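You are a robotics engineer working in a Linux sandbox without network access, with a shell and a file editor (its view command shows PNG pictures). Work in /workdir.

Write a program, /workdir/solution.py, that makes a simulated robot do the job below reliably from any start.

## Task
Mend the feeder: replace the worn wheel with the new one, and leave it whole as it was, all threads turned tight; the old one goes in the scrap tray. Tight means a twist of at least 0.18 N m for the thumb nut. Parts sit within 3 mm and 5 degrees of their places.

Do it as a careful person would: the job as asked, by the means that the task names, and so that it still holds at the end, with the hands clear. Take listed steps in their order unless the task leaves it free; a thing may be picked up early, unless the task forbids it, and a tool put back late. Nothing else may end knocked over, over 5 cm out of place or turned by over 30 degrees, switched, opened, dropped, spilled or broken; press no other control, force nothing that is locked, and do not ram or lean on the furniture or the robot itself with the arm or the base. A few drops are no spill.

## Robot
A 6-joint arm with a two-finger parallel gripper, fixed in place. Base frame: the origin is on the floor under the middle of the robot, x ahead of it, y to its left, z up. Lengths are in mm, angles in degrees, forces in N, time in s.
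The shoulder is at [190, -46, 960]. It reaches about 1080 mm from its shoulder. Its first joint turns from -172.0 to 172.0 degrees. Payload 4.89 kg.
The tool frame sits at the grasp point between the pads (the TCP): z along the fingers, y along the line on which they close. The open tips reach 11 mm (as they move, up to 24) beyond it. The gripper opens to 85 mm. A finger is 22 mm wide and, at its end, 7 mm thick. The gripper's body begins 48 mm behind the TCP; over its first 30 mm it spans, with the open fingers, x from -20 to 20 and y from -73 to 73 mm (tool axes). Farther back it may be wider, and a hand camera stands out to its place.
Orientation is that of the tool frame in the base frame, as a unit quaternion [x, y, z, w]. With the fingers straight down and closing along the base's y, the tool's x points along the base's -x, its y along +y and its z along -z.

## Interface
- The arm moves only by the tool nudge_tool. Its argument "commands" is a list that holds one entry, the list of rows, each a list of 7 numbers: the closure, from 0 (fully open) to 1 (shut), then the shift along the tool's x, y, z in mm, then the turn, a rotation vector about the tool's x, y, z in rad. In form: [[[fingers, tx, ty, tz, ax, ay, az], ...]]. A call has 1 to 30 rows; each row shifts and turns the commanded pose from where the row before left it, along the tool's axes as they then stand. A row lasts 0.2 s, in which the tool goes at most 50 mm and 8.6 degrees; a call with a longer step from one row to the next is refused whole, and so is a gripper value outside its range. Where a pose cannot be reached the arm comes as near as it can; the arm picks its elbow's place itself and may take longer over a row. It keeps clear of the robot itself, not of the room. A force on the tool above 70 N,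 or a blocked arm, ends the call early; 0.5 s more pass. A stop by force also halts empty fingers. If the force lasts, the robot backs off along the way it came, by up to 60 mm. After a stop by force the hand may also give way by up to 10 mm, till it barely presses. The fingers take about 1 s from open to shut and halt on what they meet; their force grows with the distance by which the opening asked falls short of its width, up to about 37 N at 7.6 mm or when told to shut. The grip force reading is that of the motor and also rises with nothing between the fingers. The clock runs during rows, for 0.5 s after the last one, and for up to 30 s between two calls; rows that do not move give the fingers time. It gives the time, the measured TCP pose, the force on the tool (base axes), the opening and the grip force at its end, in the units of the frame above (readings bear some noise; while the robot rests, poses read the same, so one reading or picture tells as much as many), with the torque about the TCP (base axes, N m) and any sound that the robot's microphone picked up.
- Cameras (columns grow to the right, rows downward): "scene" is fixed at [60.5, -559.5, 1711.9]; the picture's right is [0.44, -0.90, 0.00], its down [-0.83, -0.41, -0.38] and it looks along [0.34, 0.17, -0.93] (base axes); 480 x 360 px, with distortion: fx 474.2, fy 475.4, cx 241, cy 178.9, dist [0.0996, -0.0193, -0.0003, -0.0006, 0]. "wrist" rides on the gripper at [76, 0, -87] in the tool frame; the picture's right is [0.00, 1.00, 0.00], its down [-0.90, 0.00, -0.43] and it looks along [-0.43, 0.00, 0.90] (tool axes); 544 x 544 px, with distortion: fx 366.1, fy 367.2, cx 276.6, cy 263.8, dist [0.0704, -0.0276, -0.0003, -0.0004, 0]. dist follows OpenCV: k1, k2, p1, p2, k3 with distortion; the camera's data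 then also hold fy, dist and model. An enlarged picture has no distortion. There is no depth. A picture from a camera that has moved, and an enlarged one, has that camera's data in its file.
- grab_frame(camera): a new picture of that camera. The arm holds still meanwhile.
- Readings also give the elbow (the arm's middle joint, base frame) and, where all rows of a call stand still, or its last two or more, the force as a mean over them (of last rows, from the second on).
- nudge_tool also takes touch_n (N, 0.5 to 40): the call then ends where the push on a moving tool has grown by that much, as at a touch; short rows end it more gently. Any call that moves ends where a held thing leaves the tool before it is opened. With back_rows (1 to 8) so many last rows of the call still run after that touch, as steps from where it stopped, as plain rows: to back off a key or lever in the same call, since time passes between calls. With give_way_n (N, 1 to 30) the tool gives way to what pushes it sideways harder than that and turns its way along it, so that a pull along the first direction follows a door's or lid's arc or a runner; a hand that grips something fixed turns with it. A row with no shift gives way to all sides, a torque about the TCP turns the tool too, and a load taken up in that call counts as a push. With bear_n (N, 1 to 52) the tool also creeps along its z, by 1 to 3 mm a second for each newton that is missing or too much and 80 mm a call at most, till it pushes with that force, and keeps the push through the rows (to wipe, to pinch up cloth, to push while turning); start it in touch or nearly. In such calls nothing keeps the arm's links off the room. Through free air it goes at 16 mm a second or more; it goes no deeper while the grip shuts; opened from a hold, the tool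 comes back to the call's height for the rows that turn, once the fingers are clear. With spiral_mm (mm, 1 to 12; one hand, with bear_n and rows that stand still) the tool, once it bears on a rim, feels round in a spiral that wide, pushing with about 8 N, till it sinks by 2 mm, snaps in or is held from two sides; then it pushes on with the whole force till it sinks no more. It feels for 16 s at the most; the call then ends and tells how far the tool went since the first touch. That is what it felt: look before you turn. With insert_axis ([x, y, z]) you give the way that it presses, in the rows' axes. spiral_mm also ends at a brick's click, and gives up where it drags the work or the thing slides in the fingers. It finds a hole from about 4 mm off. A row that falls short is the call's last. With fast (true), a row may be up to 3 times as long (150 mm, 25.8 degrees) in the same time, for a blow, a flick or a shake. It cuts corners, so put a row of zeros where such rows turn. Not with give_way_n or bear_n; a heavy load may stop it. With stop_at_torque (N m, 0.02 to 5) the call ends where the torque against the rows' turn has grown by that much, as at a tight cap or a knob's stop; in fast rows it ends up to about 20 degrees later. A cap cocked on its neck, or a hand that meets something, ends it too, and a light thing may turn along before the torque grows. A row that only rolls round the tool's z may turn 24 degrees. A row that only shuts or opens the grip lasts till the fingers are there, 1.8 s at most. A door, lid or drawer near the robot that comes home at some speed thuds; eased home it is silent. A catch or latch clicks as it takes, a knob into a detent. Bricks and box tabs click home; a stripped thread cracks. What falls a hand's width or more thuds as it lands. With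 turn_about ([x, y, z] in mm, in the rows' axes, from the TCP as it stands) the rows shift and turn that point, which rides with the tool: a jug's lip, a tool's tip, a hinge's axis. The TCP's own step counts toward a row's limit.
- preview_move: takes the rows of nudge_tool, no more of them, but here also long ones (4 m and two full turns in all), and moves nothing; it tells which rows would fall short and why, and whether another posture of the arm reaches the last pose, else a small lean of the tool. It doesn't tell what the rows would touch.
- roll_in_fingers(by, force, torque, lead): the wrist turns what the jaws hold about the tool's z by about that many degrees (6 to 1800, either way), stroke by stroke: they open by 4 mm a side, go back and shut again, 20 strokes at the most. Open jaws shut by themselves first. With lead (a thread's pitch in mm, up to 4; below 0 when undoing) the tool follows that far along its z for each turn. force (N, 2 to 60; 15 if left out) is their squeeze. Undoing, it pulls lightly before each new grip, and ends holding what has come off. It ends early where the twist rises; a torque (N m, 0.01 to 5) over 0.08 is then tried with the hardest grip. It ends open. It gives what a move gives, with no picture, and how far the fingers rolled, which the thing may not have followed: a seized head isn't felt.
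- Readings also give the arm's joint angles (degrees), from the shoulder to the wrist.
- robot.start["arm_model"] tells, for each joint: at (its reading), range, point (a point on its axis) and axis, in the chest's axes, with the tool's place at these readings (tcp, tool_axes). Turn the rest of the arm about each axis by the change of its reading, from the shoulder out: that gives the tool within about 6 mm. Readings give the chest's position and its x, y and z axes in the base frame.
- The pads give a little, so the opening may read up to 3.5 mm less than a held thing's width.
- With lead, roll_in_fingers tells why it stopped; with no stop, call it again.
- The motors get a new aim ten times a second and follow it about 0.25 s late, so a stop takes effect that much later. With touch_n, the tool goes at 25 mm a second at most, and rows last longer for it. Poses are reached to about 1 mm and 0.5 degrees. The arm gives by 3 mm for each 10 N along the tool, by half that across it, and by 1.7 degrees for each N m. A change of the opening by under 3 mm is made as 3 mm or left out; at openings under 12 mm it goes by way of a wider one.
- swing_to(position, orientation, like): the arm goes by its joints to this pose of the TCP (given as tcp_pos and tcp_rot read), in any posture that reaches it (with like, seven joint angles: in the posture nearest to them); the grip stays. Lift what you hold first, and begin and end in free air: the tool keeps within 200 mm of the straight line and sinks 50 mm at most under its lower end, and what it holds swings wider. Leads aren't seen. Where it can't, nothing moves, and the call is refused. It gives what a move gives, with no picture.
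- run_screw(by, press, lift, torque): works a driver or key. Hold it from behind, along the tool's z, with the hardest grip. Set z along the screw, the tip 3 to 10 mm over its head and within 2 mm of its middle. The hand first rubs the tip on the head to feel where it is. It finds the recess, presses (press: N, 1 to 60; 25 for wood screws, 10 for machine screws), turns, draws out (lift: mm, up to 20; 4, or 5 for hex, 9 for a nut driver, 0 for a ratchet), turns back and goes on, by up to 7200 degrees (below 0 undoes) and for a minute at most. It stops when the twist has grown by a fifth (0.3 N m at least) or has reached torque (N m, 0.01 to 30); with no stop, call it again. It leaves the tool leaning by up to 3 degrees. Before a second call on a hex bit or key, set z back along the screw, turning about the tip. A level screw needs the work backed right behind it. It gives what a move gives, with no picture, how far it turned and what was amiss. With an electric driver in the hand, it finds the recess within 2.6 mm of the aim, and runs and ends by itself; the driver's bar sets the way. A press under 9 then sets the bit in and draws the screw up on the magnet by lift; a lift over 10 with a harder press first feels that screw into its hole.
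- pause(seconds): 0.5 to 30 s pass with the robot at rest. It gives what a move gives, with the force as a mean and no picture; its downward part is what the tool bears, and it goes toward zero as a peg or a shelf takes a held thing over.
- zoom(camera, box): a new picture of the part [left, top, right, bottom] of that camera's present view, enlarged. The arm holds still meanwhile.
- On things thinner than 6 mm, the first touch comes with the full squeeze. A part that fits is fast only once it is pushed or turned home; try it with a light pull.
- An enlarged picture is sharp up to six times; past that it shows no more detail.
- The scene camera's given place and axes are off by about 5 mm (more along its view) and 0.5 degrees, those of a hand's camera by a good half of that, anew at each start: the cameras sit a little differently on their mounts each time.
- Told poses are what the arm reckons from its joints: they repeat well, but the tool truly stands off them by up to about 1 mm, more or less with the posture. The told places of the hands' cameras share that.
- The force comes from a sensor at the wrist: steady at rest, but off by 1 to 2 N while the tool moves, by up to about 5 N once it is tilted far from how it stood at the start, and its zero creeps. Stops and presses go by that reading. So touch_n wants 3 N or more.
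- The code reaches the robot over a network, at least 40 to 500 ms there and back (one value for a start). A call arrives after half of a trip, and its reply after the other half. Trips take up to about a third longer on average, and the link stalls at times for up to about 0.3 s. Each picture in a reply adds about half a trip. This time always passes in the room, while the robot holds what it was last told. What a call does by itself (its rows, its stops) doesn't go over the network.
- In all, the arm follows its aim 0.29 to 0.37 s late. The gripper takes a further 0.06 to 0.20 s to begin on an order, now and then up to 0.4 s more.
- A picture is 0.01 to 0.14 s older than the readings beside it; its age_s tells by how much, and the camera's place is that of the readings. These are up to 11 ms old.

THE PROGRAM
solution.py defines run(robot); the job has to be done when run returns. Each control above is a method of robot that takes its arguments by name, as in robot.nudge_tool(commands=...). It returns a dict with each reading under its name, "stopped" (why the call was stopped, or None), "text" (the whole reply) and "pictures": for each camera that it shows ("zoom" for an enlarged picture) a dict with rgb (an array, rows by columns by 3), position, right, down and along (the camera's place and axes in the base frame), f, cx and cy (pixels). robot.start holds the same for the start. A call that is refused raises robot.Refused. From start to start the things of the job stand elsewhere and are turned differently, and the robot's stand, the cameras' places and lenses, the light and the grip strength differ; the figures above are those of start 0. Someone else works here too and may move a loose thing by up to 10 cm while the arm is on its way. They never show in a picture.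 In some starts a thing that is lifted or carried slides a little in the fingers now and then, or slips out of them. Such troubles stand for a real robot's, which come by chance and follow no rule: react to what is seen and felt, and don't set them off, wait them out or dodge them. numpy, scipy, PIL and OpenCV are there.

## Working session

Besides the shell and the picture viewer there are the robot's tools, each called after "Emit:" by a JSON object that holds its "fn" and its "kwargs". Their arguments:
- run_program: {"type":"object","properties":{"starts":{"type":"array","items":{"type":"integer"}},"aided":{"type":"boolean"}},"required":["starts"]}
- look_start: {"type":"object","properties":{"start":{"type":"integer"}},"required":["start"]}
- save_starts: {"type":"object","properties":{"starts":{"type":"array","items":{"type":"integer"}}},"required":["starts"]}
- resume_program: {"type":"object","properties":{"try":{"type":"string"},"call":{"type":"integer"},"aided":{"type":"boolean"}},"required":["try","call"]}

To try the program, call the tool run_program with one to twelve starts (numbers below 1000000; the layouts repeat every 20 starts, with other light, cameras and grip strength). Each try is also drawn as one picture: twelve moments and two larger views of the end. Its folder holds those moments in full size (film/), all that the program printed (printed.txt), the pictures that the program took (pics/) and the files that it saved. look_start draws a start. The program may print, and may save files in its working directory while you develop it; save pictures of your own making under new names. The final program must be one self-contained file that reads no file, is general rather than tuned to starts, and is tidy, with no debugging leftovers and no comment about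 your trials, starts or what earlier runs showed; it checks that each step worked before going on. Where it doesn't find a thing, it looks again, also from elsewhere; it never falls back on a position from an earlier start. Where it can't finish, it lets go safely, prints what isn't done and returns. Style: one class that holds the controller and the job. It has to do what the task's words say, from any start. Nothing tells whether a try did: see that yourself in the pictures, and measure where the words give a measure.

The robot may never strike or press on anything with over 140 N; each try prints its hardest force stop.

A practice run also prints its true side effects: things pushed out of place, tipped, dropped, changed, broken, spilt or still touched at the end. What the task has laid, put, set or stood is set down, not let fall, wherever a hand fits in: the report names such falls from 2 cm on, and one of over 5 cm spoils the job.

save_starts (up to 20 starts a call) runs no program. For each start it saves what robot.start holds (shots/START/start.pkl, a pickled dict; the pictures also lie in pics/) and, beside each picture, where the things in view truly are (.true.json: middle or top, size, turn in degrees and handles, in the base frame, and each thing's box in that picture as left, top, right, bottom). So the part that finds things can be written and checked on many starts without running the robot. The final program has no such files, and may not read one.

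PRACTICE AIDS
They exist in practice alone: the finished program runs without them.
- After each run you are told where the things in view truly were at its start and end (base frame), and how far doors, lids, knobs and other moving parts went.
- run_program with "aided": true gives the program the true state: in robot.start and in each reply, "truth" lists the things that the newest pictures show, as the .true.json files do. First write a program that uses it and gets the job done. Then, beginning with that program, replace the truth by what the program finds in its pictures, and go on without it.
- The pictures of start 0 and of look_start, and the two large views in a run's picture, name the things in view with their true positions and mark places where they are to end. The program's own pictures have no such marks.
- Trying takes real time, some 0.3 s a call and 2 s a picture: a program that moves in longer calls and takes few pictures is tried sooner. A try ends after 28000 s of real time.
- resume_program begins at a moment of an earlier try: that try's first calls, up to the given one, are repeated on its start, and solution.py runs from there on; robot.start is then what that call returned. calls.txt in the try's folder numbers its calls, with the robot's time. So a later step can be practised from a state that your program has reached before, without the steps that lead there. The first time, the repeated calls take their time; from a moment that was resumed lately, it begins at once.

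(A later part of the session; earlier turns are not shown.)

View /workdir/m.png

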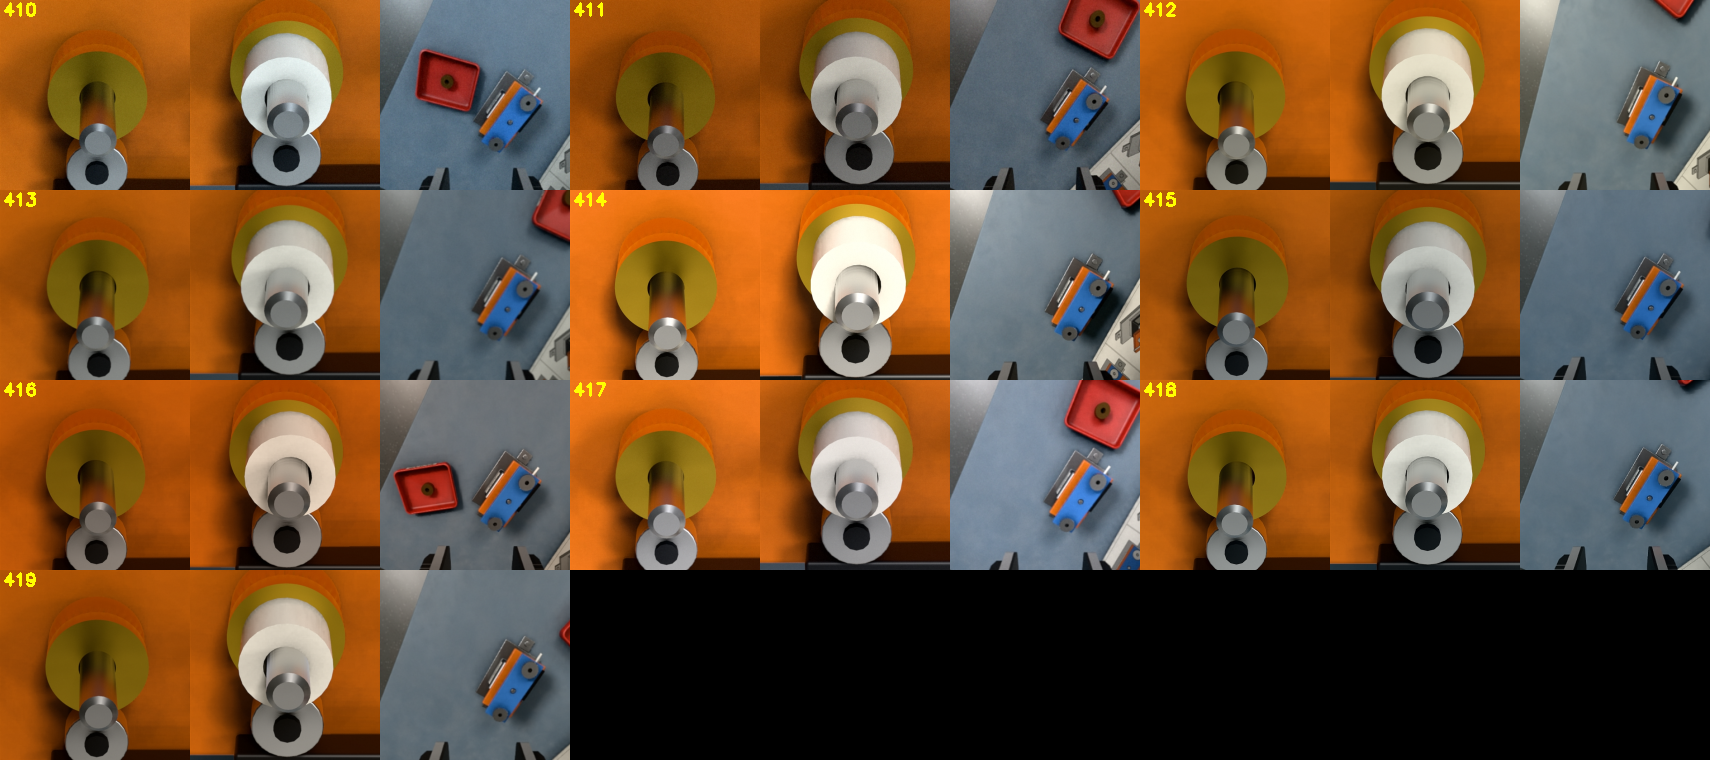

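Emit:
{"fn": "run_program", "kwargs": {"starts": [420,421,422,423,424,425,426,427,428,429], "aided": false}}

```text
start 420: the program ran to its end; ended at 1055 s after 625 calls; force stops 0; side effects: none; picture: runs/033_start420/film.png
truly, at the start (base frame, mm): new wheel middle [350.0, -444.0, 748.0], turned -169.0 degrees; feeder cover middle [455.0, -530.0, 835.0], turned -90.0 degrees; thumb nut middle [455.0, -488.0, 846.0], turned -90.0 degrees; thumb nut middle [455.0, -572.0, 846.0], turned -90.0 degrees; worn wheel middle [455.0, -530.0, 809.0], turned -90.0 degrees; scrap tray top [431.0, -285.0, 744.0], turned -124.0 degrees; scrap tray middle [431.0, -285.0, 752.0], turned -124.0 degrees; feeder leaflet middle [641.0, -425.0, 873.0], turned -93.0 degrees
truly, at the end (base frame, mm): new wheel middle [455.0, -530.0, 809.0], turned -45.0 degrees; feeder cover middle [455.0, -530.0, 835.0], turned -90.0 degrees; thumb nut middle [455.0, -488.0, 846.0], turned 180.0 degrees; thumb nut middle [455.0, -572.0, 846.0], turned -96.0 degrees; worn wheel middle [431.0, -286.0, 752.0], turned -97.0 degrees; scrap tray top [431.0, -285.0, 744.0], turned -124.0 degrees; feeder leaflet middle [641.0, -425.0, 873.0], turned -93.0 degrees; scrap tray middle [431.0, -285.0, 752.0], turned -124.0 degrees
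Trying again: the new wheel slipped out of the fingers.
The left thumb nut is drawn up with 0.34 N m.
Trying again: the right thumb nut slipped out of the fingers.
The right thumb nut is drawn up with 0.39 N m.
The feeder is mended.

start 421: the program ran to its end; ended at 878 s after 534 calls; force stops 0; side effects: none; picture: runs/033_start421/film.png
truly, at the start (base frame, mm): new wheel middle [633.0, 299.0, 748.0], turned -77.0 degrees; feeder cover middle [580.0, 355.0, 835.0], turned 0.0 degrees; thumb nut middle [538.0, 355.0, 846.0], turned 0.0 degrees; thumb nut middle [622.0, 355.0, 846.0], turned 0.0 degrees; worn wheel middle [580.0, 355.0, 809.0], turned 0.0 degrees; scrap tray top [498.0, 220.0, 744.0], turned -11.0 degrees; feeder leaflet middle [501.0, 656.0, 873.0], turned -10.0 degrees; scrap tray middle [498.0, 220.0, 752.0], turned -11.0 degrees
truly, at the end (base frame, mm): new wheel middle [580.0, 355.0, 809.0], turned -73.0 degrees; feeder cover middle [581.0, 356.0, 835.0], turned 0.0 degrees; thumb nut middle [538.0, 355.0, 846.0], turned -54.0 degrees; thumb nut middle [622.0, 355.0, 846.0], turned -56.0 degrees; worn wheel middle [497.0, 221.0, 752.0], turned -33.0 degrees; scrap tray top [498.0, 220.0, 744.0], turned -11.0 degrees; scrap tray middle [498.0, 220.0, 752.0], turned -11.0 degrees; feeder leaflet middle [501.0, 656.0, 873.0], turned -10.0 degrees
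The left thumb nut is drawn up with 0.25 N m.
The right thumb nut is drawn up with 0.30 N m.
The feeder is mended.

start 422: the program ran to its end; ended at 1040 s after 518 calls; force stops 0; side effects: none; picture: runs/033_start422/film.png
truly, at the start (base frame, mm): new wheel middle [529.0, -624.0, 748.0], turned 140.0 degrees; spacer bush middle [405.0, -580.0, 824.0], turned -90.0 degrees; feeder cover middle [405.0, -580.0, 835.0], turned -90.0 degrees; thumb nut middle [405.0, -538.0, 846.0], turned -90.0 degrees; thumb nut middle [405.0, -622.0, 846.0], turned -90.0 degrees; worn wheel middle [405.0, -580.0, 809.0], turned -90.0 degrees; scrap tray top [407.0, -372.0, 744.0], turned -120.0 degrees
truly, at the end (base frame, mm): feeder cover middle [405.0, -580.0, 835.0], turned -90.0 degrees; thumb nut middle [405.0, -538.0, 846.0], turned 70.0 degrees; thumb nut middle [405.0, -622.0, 846.0], turned -169.0 degrees; worn wheel middle [406.0, -372.0, 752.0], turned -107.0 degrees; scrap tray top [407.0, -372.0, 744.0], turned -120.0 degrees; scrap tray middle [407.0, -372.0, 752.0], turned -120.0 degrees; feeder leaflet middle [669.0, -499.0, 873.0], turned -88.0 degrees
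The left thumb nut is drawn up with 0.30 N m.
The right thumb nut is drawn up with 0.28 N m.
The feeder is mended.

start 423: the program ran to its end; ended at 1274 s after 616 calls; force stops 0; side effects: none; picture: runs/033_start423/film.png
truly, at the start (base frame, mm): new wheel middle [796.0, 322.0, 748.0], turned -155.0 degrees; feeder cover middle [630.0, 355.0, 835.0], turned 0.0 degrees; thumb nut middle [588.0, 355.0, 846.0], turned 0.0 degrees; thumb nut middle [672.0, 355.0, 846.0], turned 0.0 degrees; scrap tray top [454.0, 322.0, 744.0], turned -80.0 degrees; scrap tray middle [454.0, 322.0, 752.0], turned -80.0 degrees
truly, at the end (base frame, mm): feeder cover middle [631.0, 356.0, 835.0], turned 0.0 degrees; thumb nut middle [588.0, 355.0, 846.0], turned -167.0 degrees; thumb nut middle [672.0, 355.0, 846.0], turned -89.0 degrees; worn wheel middle [455.0, 323.0, 752.0], turned -27.0 degrees; scrap tray top [454.0, 322.0, 744.0], turned -80.0 degrees; scrap tray middle [454.0, 322.0, 752.0], turned -80.0 degrees; feeder leaflet middle [653.0, 668.0, 873.0], turned 13.0 degrees
Trying again: the left thumb nut slipped out of the fingers.
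The left thumb nut is drawn up with 0.29 N m.
The right thumb nut is drawn up with 0.30 N m.
The feeder is mended.

start 424: the program ran to its end; ended at 907 s after 528 calls; force stops 0; side effects: none; picture: runs/033_start424/film.png
truly, at the start (base frame, mm): new wheel middle [593.0, 436.0, 748.0], turned -38.0 degrees; feeder cover middle [630.0, 355.0, 835.0], turned 0.0 degrees; thumb nut middle [588.0, 355.0, 846.0], turned 0.0 degrees; thumb nut middle [672.0, 355.0, 846.0], turned 0.0 degrees; worn wheel middle [630.0, 355.0, 809.0], turned 0.0 degrees; scrap tray top [460.0, 310.0, 744.0], turned 134.0 degrees
truly, at the end (base frame, mm): feeder cover middle [630.0, 355.0, 835.0], turned 0.0 degrees; thumb nut middle [588.0, 355.0, 846.0], turned -57.0 degrees; thumb nut middle [672.0, 355.0, 846.0], turned -94.0 degrees; worn wheel middle [460.0, 310.0, 752.0], turned -22.0 degrees; scrap tray top [460.0, 310.0, 744.0], turned 134.0 degrees; scrap tray middle [460.0, 310.0, 752.0], turned 134.0 degrees; feeder leaflet middle [665.0, 641.0, 873.0], turned 18.0 degrees
The left thumb nut is drawn up with 0.27 N m.
The right thumb nut is drawn up with 0.27 N m.
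The feeder is mended.

start 425: the program ran to its end; ended at 1020 s after 525 calls; force stops 0; side effects: none; picture: runs/033_start425/film.png
truly, at the start (base frame, mm): new wheel middle [427.0, -743.0, 748.0], turned -112.0 degrees; feeder cover middle [455.0, -630.0, 835.0], turned -90.0 degrees; thumb nut middle [455.0, -588.0, 846.0], turned -90.0 degrees; thumb nut middle [455.0, -672.0, 846.0], turned -90.0 degrees; scrap tray top [485.0, -473.0, 744.0], turned 33.0 degrees; blue plug middle [395.0, -104.0, 746.0], turned -180.0 degrees; scrap tray middle [485.0, -473.0, 752.0], turned 33.0 degrees
truly, at the end (base frame, mm): feeder cover middle [456.0, -630.0, 835.0], turned -90.0 degrees; thumb nut middle [455.0, -588.0, 846.0], turned -81.0 degrees; thumb nut middle [455.0, -672.0, 846.0], turned 179.0 degrees; worn wheel middle [484.0, -473.0, 752.0], turned -107.0 degrees; scrap tray top [485.0, -473.0, 744.0], turned 33.0 degrees; scrap tray middle [485.0, -473.0, 752.0], turned 33.0 degrees; feeder leaflet middle [715.0, -554.0, 873.0], turned -92.0 degrees
The left thumb nut is drawn up with 0.27 N m.
The right thumb nut is drawn up with 0.28 N m.
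The feeder is mended.

start 426: the program ran to its end; ended at 880 s after 531 calls; force stops 0; side effects: none; picture: runs/033_start426/film.png
truly, at the start (base frame, mm): new wheel middle [567.0, 270.0, 748.0], turned -124.0 degrees; feeder cover middle [630.0, 355.0, 835.0], turned 0.0 degrees; thumb nut middle [588.0, 355.0, 846.0], turned 0.0 degrees; thumb nut middle [672.0, 355.0, 846.0], turned 0.0 degrees; worn wheel middle [630.0, 355.0, 809.0], turned 0.0 degrees; scrap tray top [391.0, 399.0, 744.0], turned 13.0 degrees; scrap tray middle [391.0, 399.0, 752.0], turned 13.0 degrees
truly, at the end (base frame, mm): feeder cover middle [630.0, 355.0, 835.0], turned 0.0 degrees; thumb nut middle [588.0, 355.0, 846.0], turned -76.0 degrees; thumb nut middle [672.0, 355.0, 846.0], turned -68.0 degrees; worn wheel middle [391.0, 399.0, 752.0], turned -10.0 degrees; scrap tray top [392.0, 399.0, 744.0], turned 13.0 degrees; scrap tray middle [392.0, 399.0, 752.0], turned 13.0 degrees; feeder leaflet middle [671.0, 658.0, 873.0], turned 14.0 degrees
The left thumb nut is drawn up with 0.33 N m.
The right thumb nut is drawn up with 0.28 N m.
The feeder is mended.

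start 427: the program ran to its end; ended at 900 s after 569 calls; force stops 0; side effects: none; picture: runs/033_start427/film.png
truly, at the start (base frame, mm): new wheel middle [542.0, -765.0, 748.0], turned -54.0 degrees; spacer bush middle [455.0, -730.0, 824.0], turned -90.0 degrees; feeder cover middle [455.0, -730.0, 835.0], turned -90.0 degrees; thumb nut middle [455.0, -688.0, 846.0], turned -90.0 degrees; thumb nut middle [455.0, -772.0, 846.0], turned -90.0 degrees; worn wheel middle [455.0, -730.0, 809.0], turned -90.0 degrees; scrap tray top [412.0, -539.0, 744.0], turned -108.0 degrees; wiring chart middle [784.0, 0.0, 873.0], turned -90.0 degrees; blue plug middle [395.0, -204.0, 746.0], turned -180.0 degrees
truly, at the end (base frame, mm): new wheel middle [456.0, -730.0, 809.0], turned -33.0 degrees; spacer bush middle [455.0, -730.0, 824.0], turned -22.0 degrees; feeder cover middle [455.0, -729.0, 835.0], turned -90.0 degrees; thumb nut middle [455.0, -688.0, 846.0], turned -150.0 degrees; thumb nut middle [455.0, -772.0, 846.0], turned -156.0 degrees; worn wheel middle [411.0, -539.0, 752.0], turned -71.0 degrees; scrap tray top [412.0, -538.0, 744.0], turned -108.0 degrees; scrap tray middle [412.0, -538.0, 752.0], turned -108.0 degrees; feeder leaflet middle [744.0, -776.0, 873.0], turned -79.0 degrees
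Trying again: the new wheel needed a better grip.
The left thumb nut is drawn up with 0.31 N m.
The right thumb nut is drawn up with 0.26 N m.
The feeder is mended.

start 428: the program ran to its end; ended at 950 s after 558 calls; force stops 0; side effects: none; picture: runs/033_start428/film.png
truly, at the start (base frame, mm): new wheel middle [504.0, -861.0, 748.0], turned 145.0 degrees; feeder cover middle [405.0, -680.0, 835.0], turned -90.0 degrees; thumb nut middle [405.0, -638.0, 846.0], turned -90.0 degrees; thumb nut middle [405.0, -722.0, 846.0], turned -90.0 degrees; scrap tray top [484.0, -584.0, 744.0], turned 104.0 degrees; blue plug middle [345.0, -154.0, 746.0], turned -180.0 degrees; insulating tape middle [795.0, -320.0, 749.0], turned 90.0 degrees; yellow plug middle [283.0, -223.0, 747.0], turned -180.0 degrees
truly, at the end (base frame, mm): feeder cover middle [405.0, -680.0, 835.0], turned -90.0 degrees; thumb nut middle [405.0, -638.0, 846.0], turned -173.0 degrees; thumb nut middle [405.0, -722.0, 846.0], turned -71.0 degrees; worn wheel middle [484.0, -584.0, 752.0], turned -69.0 degrees; scrap tray top [484.0, -584.0, 744.0], turned 104.0 degrees; scrap tray middle [484.0, -584.0, 752.0], turned 104.0 degrees
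Trying again: the new wheel needed a better grip.
The left thumb nut is drawn up with 0.37 N m.
The right thumb nut is drawn up with 0.43 N m.
The feeder is mended.

start 429: the program ran to its end; ended at 872 s after 521 calls; force stops 0; side effects: none; picture: runs/033_start429/film.png
truly, at the start (base frame, mm): new wheel middle [366.0, -524.0, 748.0], turned -84.0 degrees; spacer bush middle [405.0, -680.0, 824.0], turned -90.0 degrees; feeder cover middle [405.0, -680.0, 835.0], turned -90.0 degrees; thumb nut middle [405.0, -638.0, 846.0], turned -90.0 degrees; thumb nut middle [405.0, -722.0, 846.0], turned -90.0 degrees; worn wheel middle [405.0, -680.0, 809.0], turned -90.0 degrees; scrap tray top [459.0, -459.0, 744.0], turned -68.0 degrees
truly, at the end (base frame, mm): new wheel middle [406.0, -680.0, 809.0], turned -88.0 degrees; spacer bush middle [405.0, -680.0, 824.0], turned -96.0 degrees; feeder cover middle [405.0, -680.0, 835.0], turned -90.0 degrees; thumb nut middle [405.0, -638.0, 846.0], turned -96.0 degrees; thumb nut middle [405.0, -722.0, 846.0], turned 25.0 degrees; worn wheel middle [459.0, -458.0, 752.0], turned -109.0 degrees; scrap tray top [460.0, -459.0, 744.0], turned -68.0 degrees; scrap tray middle [460.0, -459.0, 752.0], turned -68.0 degrees
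The left thumb nut is drawn up with 0.26 N m.
The right thumb nut is drawn up with 0.27 N m.
The feeder is mended.
```

```bash
cd /workdir && cmp solution.py runs/033_start429/solution.py && echo "solution.py is the tested file" && python3 chk.py 033; cat runs/03[23]_*/printed.txt | grep -v "drawn up" | sort | uniq -c; cat runs/03[23]_*/printed.txt | grep -o "0\.[0-9]* N m" | sort | sed -n '1p;$p'; grep -c "^class " solution.py; grep -n "^import\|^from\|^def " solution.py; grep -n "truth\|pickle\|imwrite\|imread\| open(" solution.py; grep -n "#" solution.py | grep -v -- "-----" | cut -c1-130
```

```text
solution.py is the tested file
     20 The feeder is mended.
      1 Trying again: the cover slipped out of the fingers.
      1 Trying again: the fingers did not close on the left thumb nut.
      1 Trying again: the fingers did not close on the new wheel.
      1 Trying again: the left thumb nut slipped out of the fingers.
      4 Trying again: the new wheel needed a better grip.
      1 Trying again: the new wheel slipped out of the fingers.
      1 Trying again: the right thumb nut slipped out of the fingers.
      1 Trying again: the worn wheel slipped out of the fingers.
0.25 N m
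0.43 N m
1
6:from itertools import chain
7:from types import SimpleNamespace as Record
9:import cv2
10:import numpy as np
11:from scipy import ndimage
12:from scipy.optimize import least_squares
13:from scipy.spatial.transform import Rotation
1677:def run(robot):
17:# The feeder. Heights count from the bench top, whose own height is measured by touch.
27:# The feeder without its parts, as boxes: the span along it, the span from front to back, the height.
34:# The parts. width: what the fingers take; face, bore: the widths of the top face and of its hole;
35:# rounding: how ill-defined that face's outer edge is; collar: the height of a narrower foot; side, seat:
36:# the stud (-1, 1) or shaft (0) that the part sits on, and the height of its underside there; grip: how
37:# far over its top the TCP stands; play: by how much the fingers open beyond its width in the feeder.
52:# The scrap tray, and its floor and walls as boxes.
59:# The hand.
71:# The map of the bench around the feeder.
```

View /workdir/m.png

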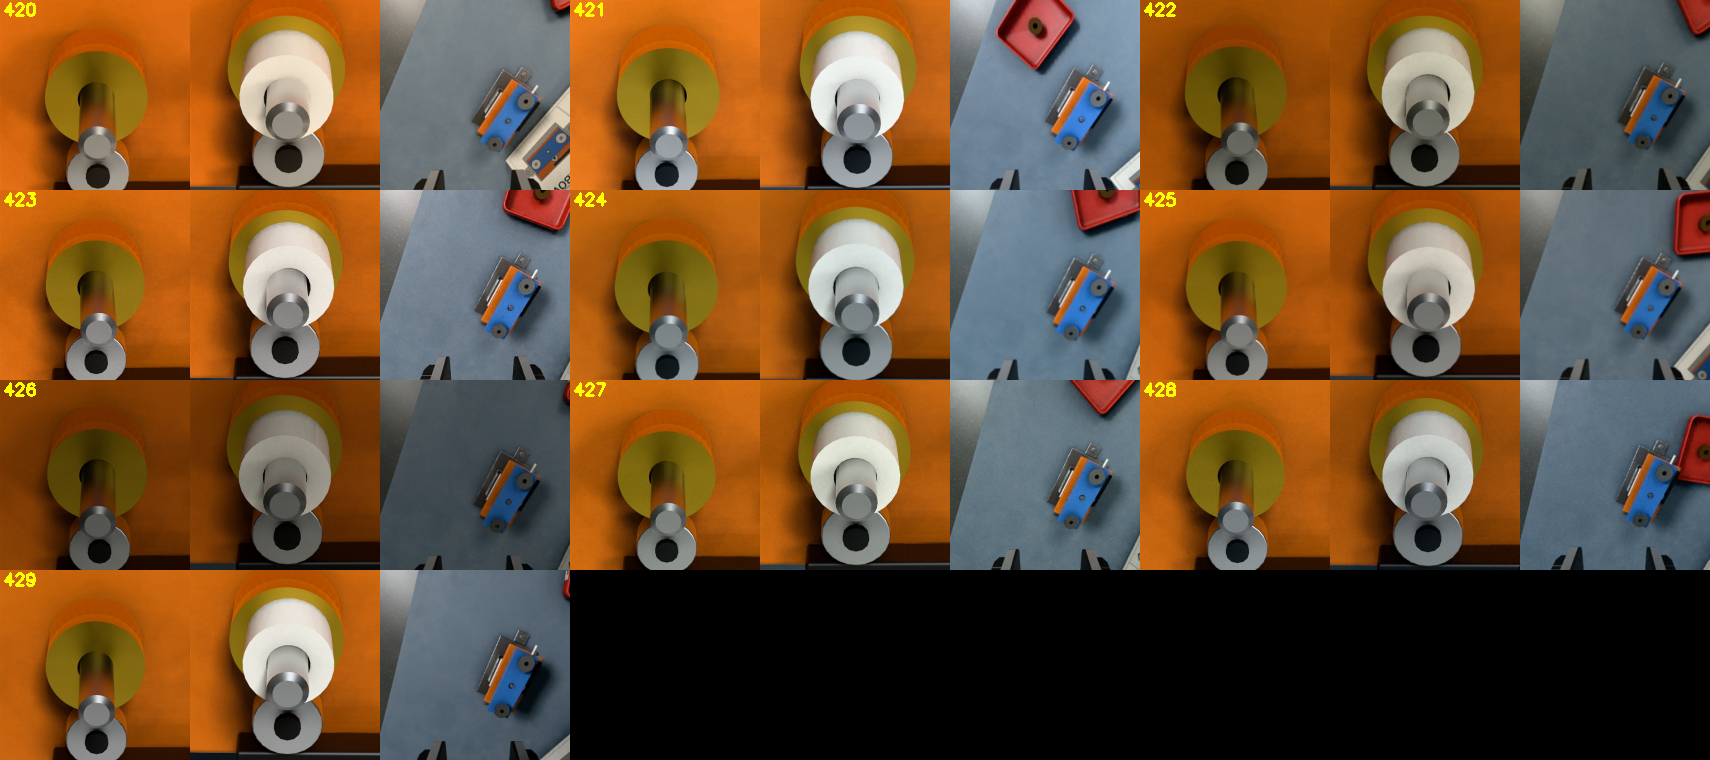

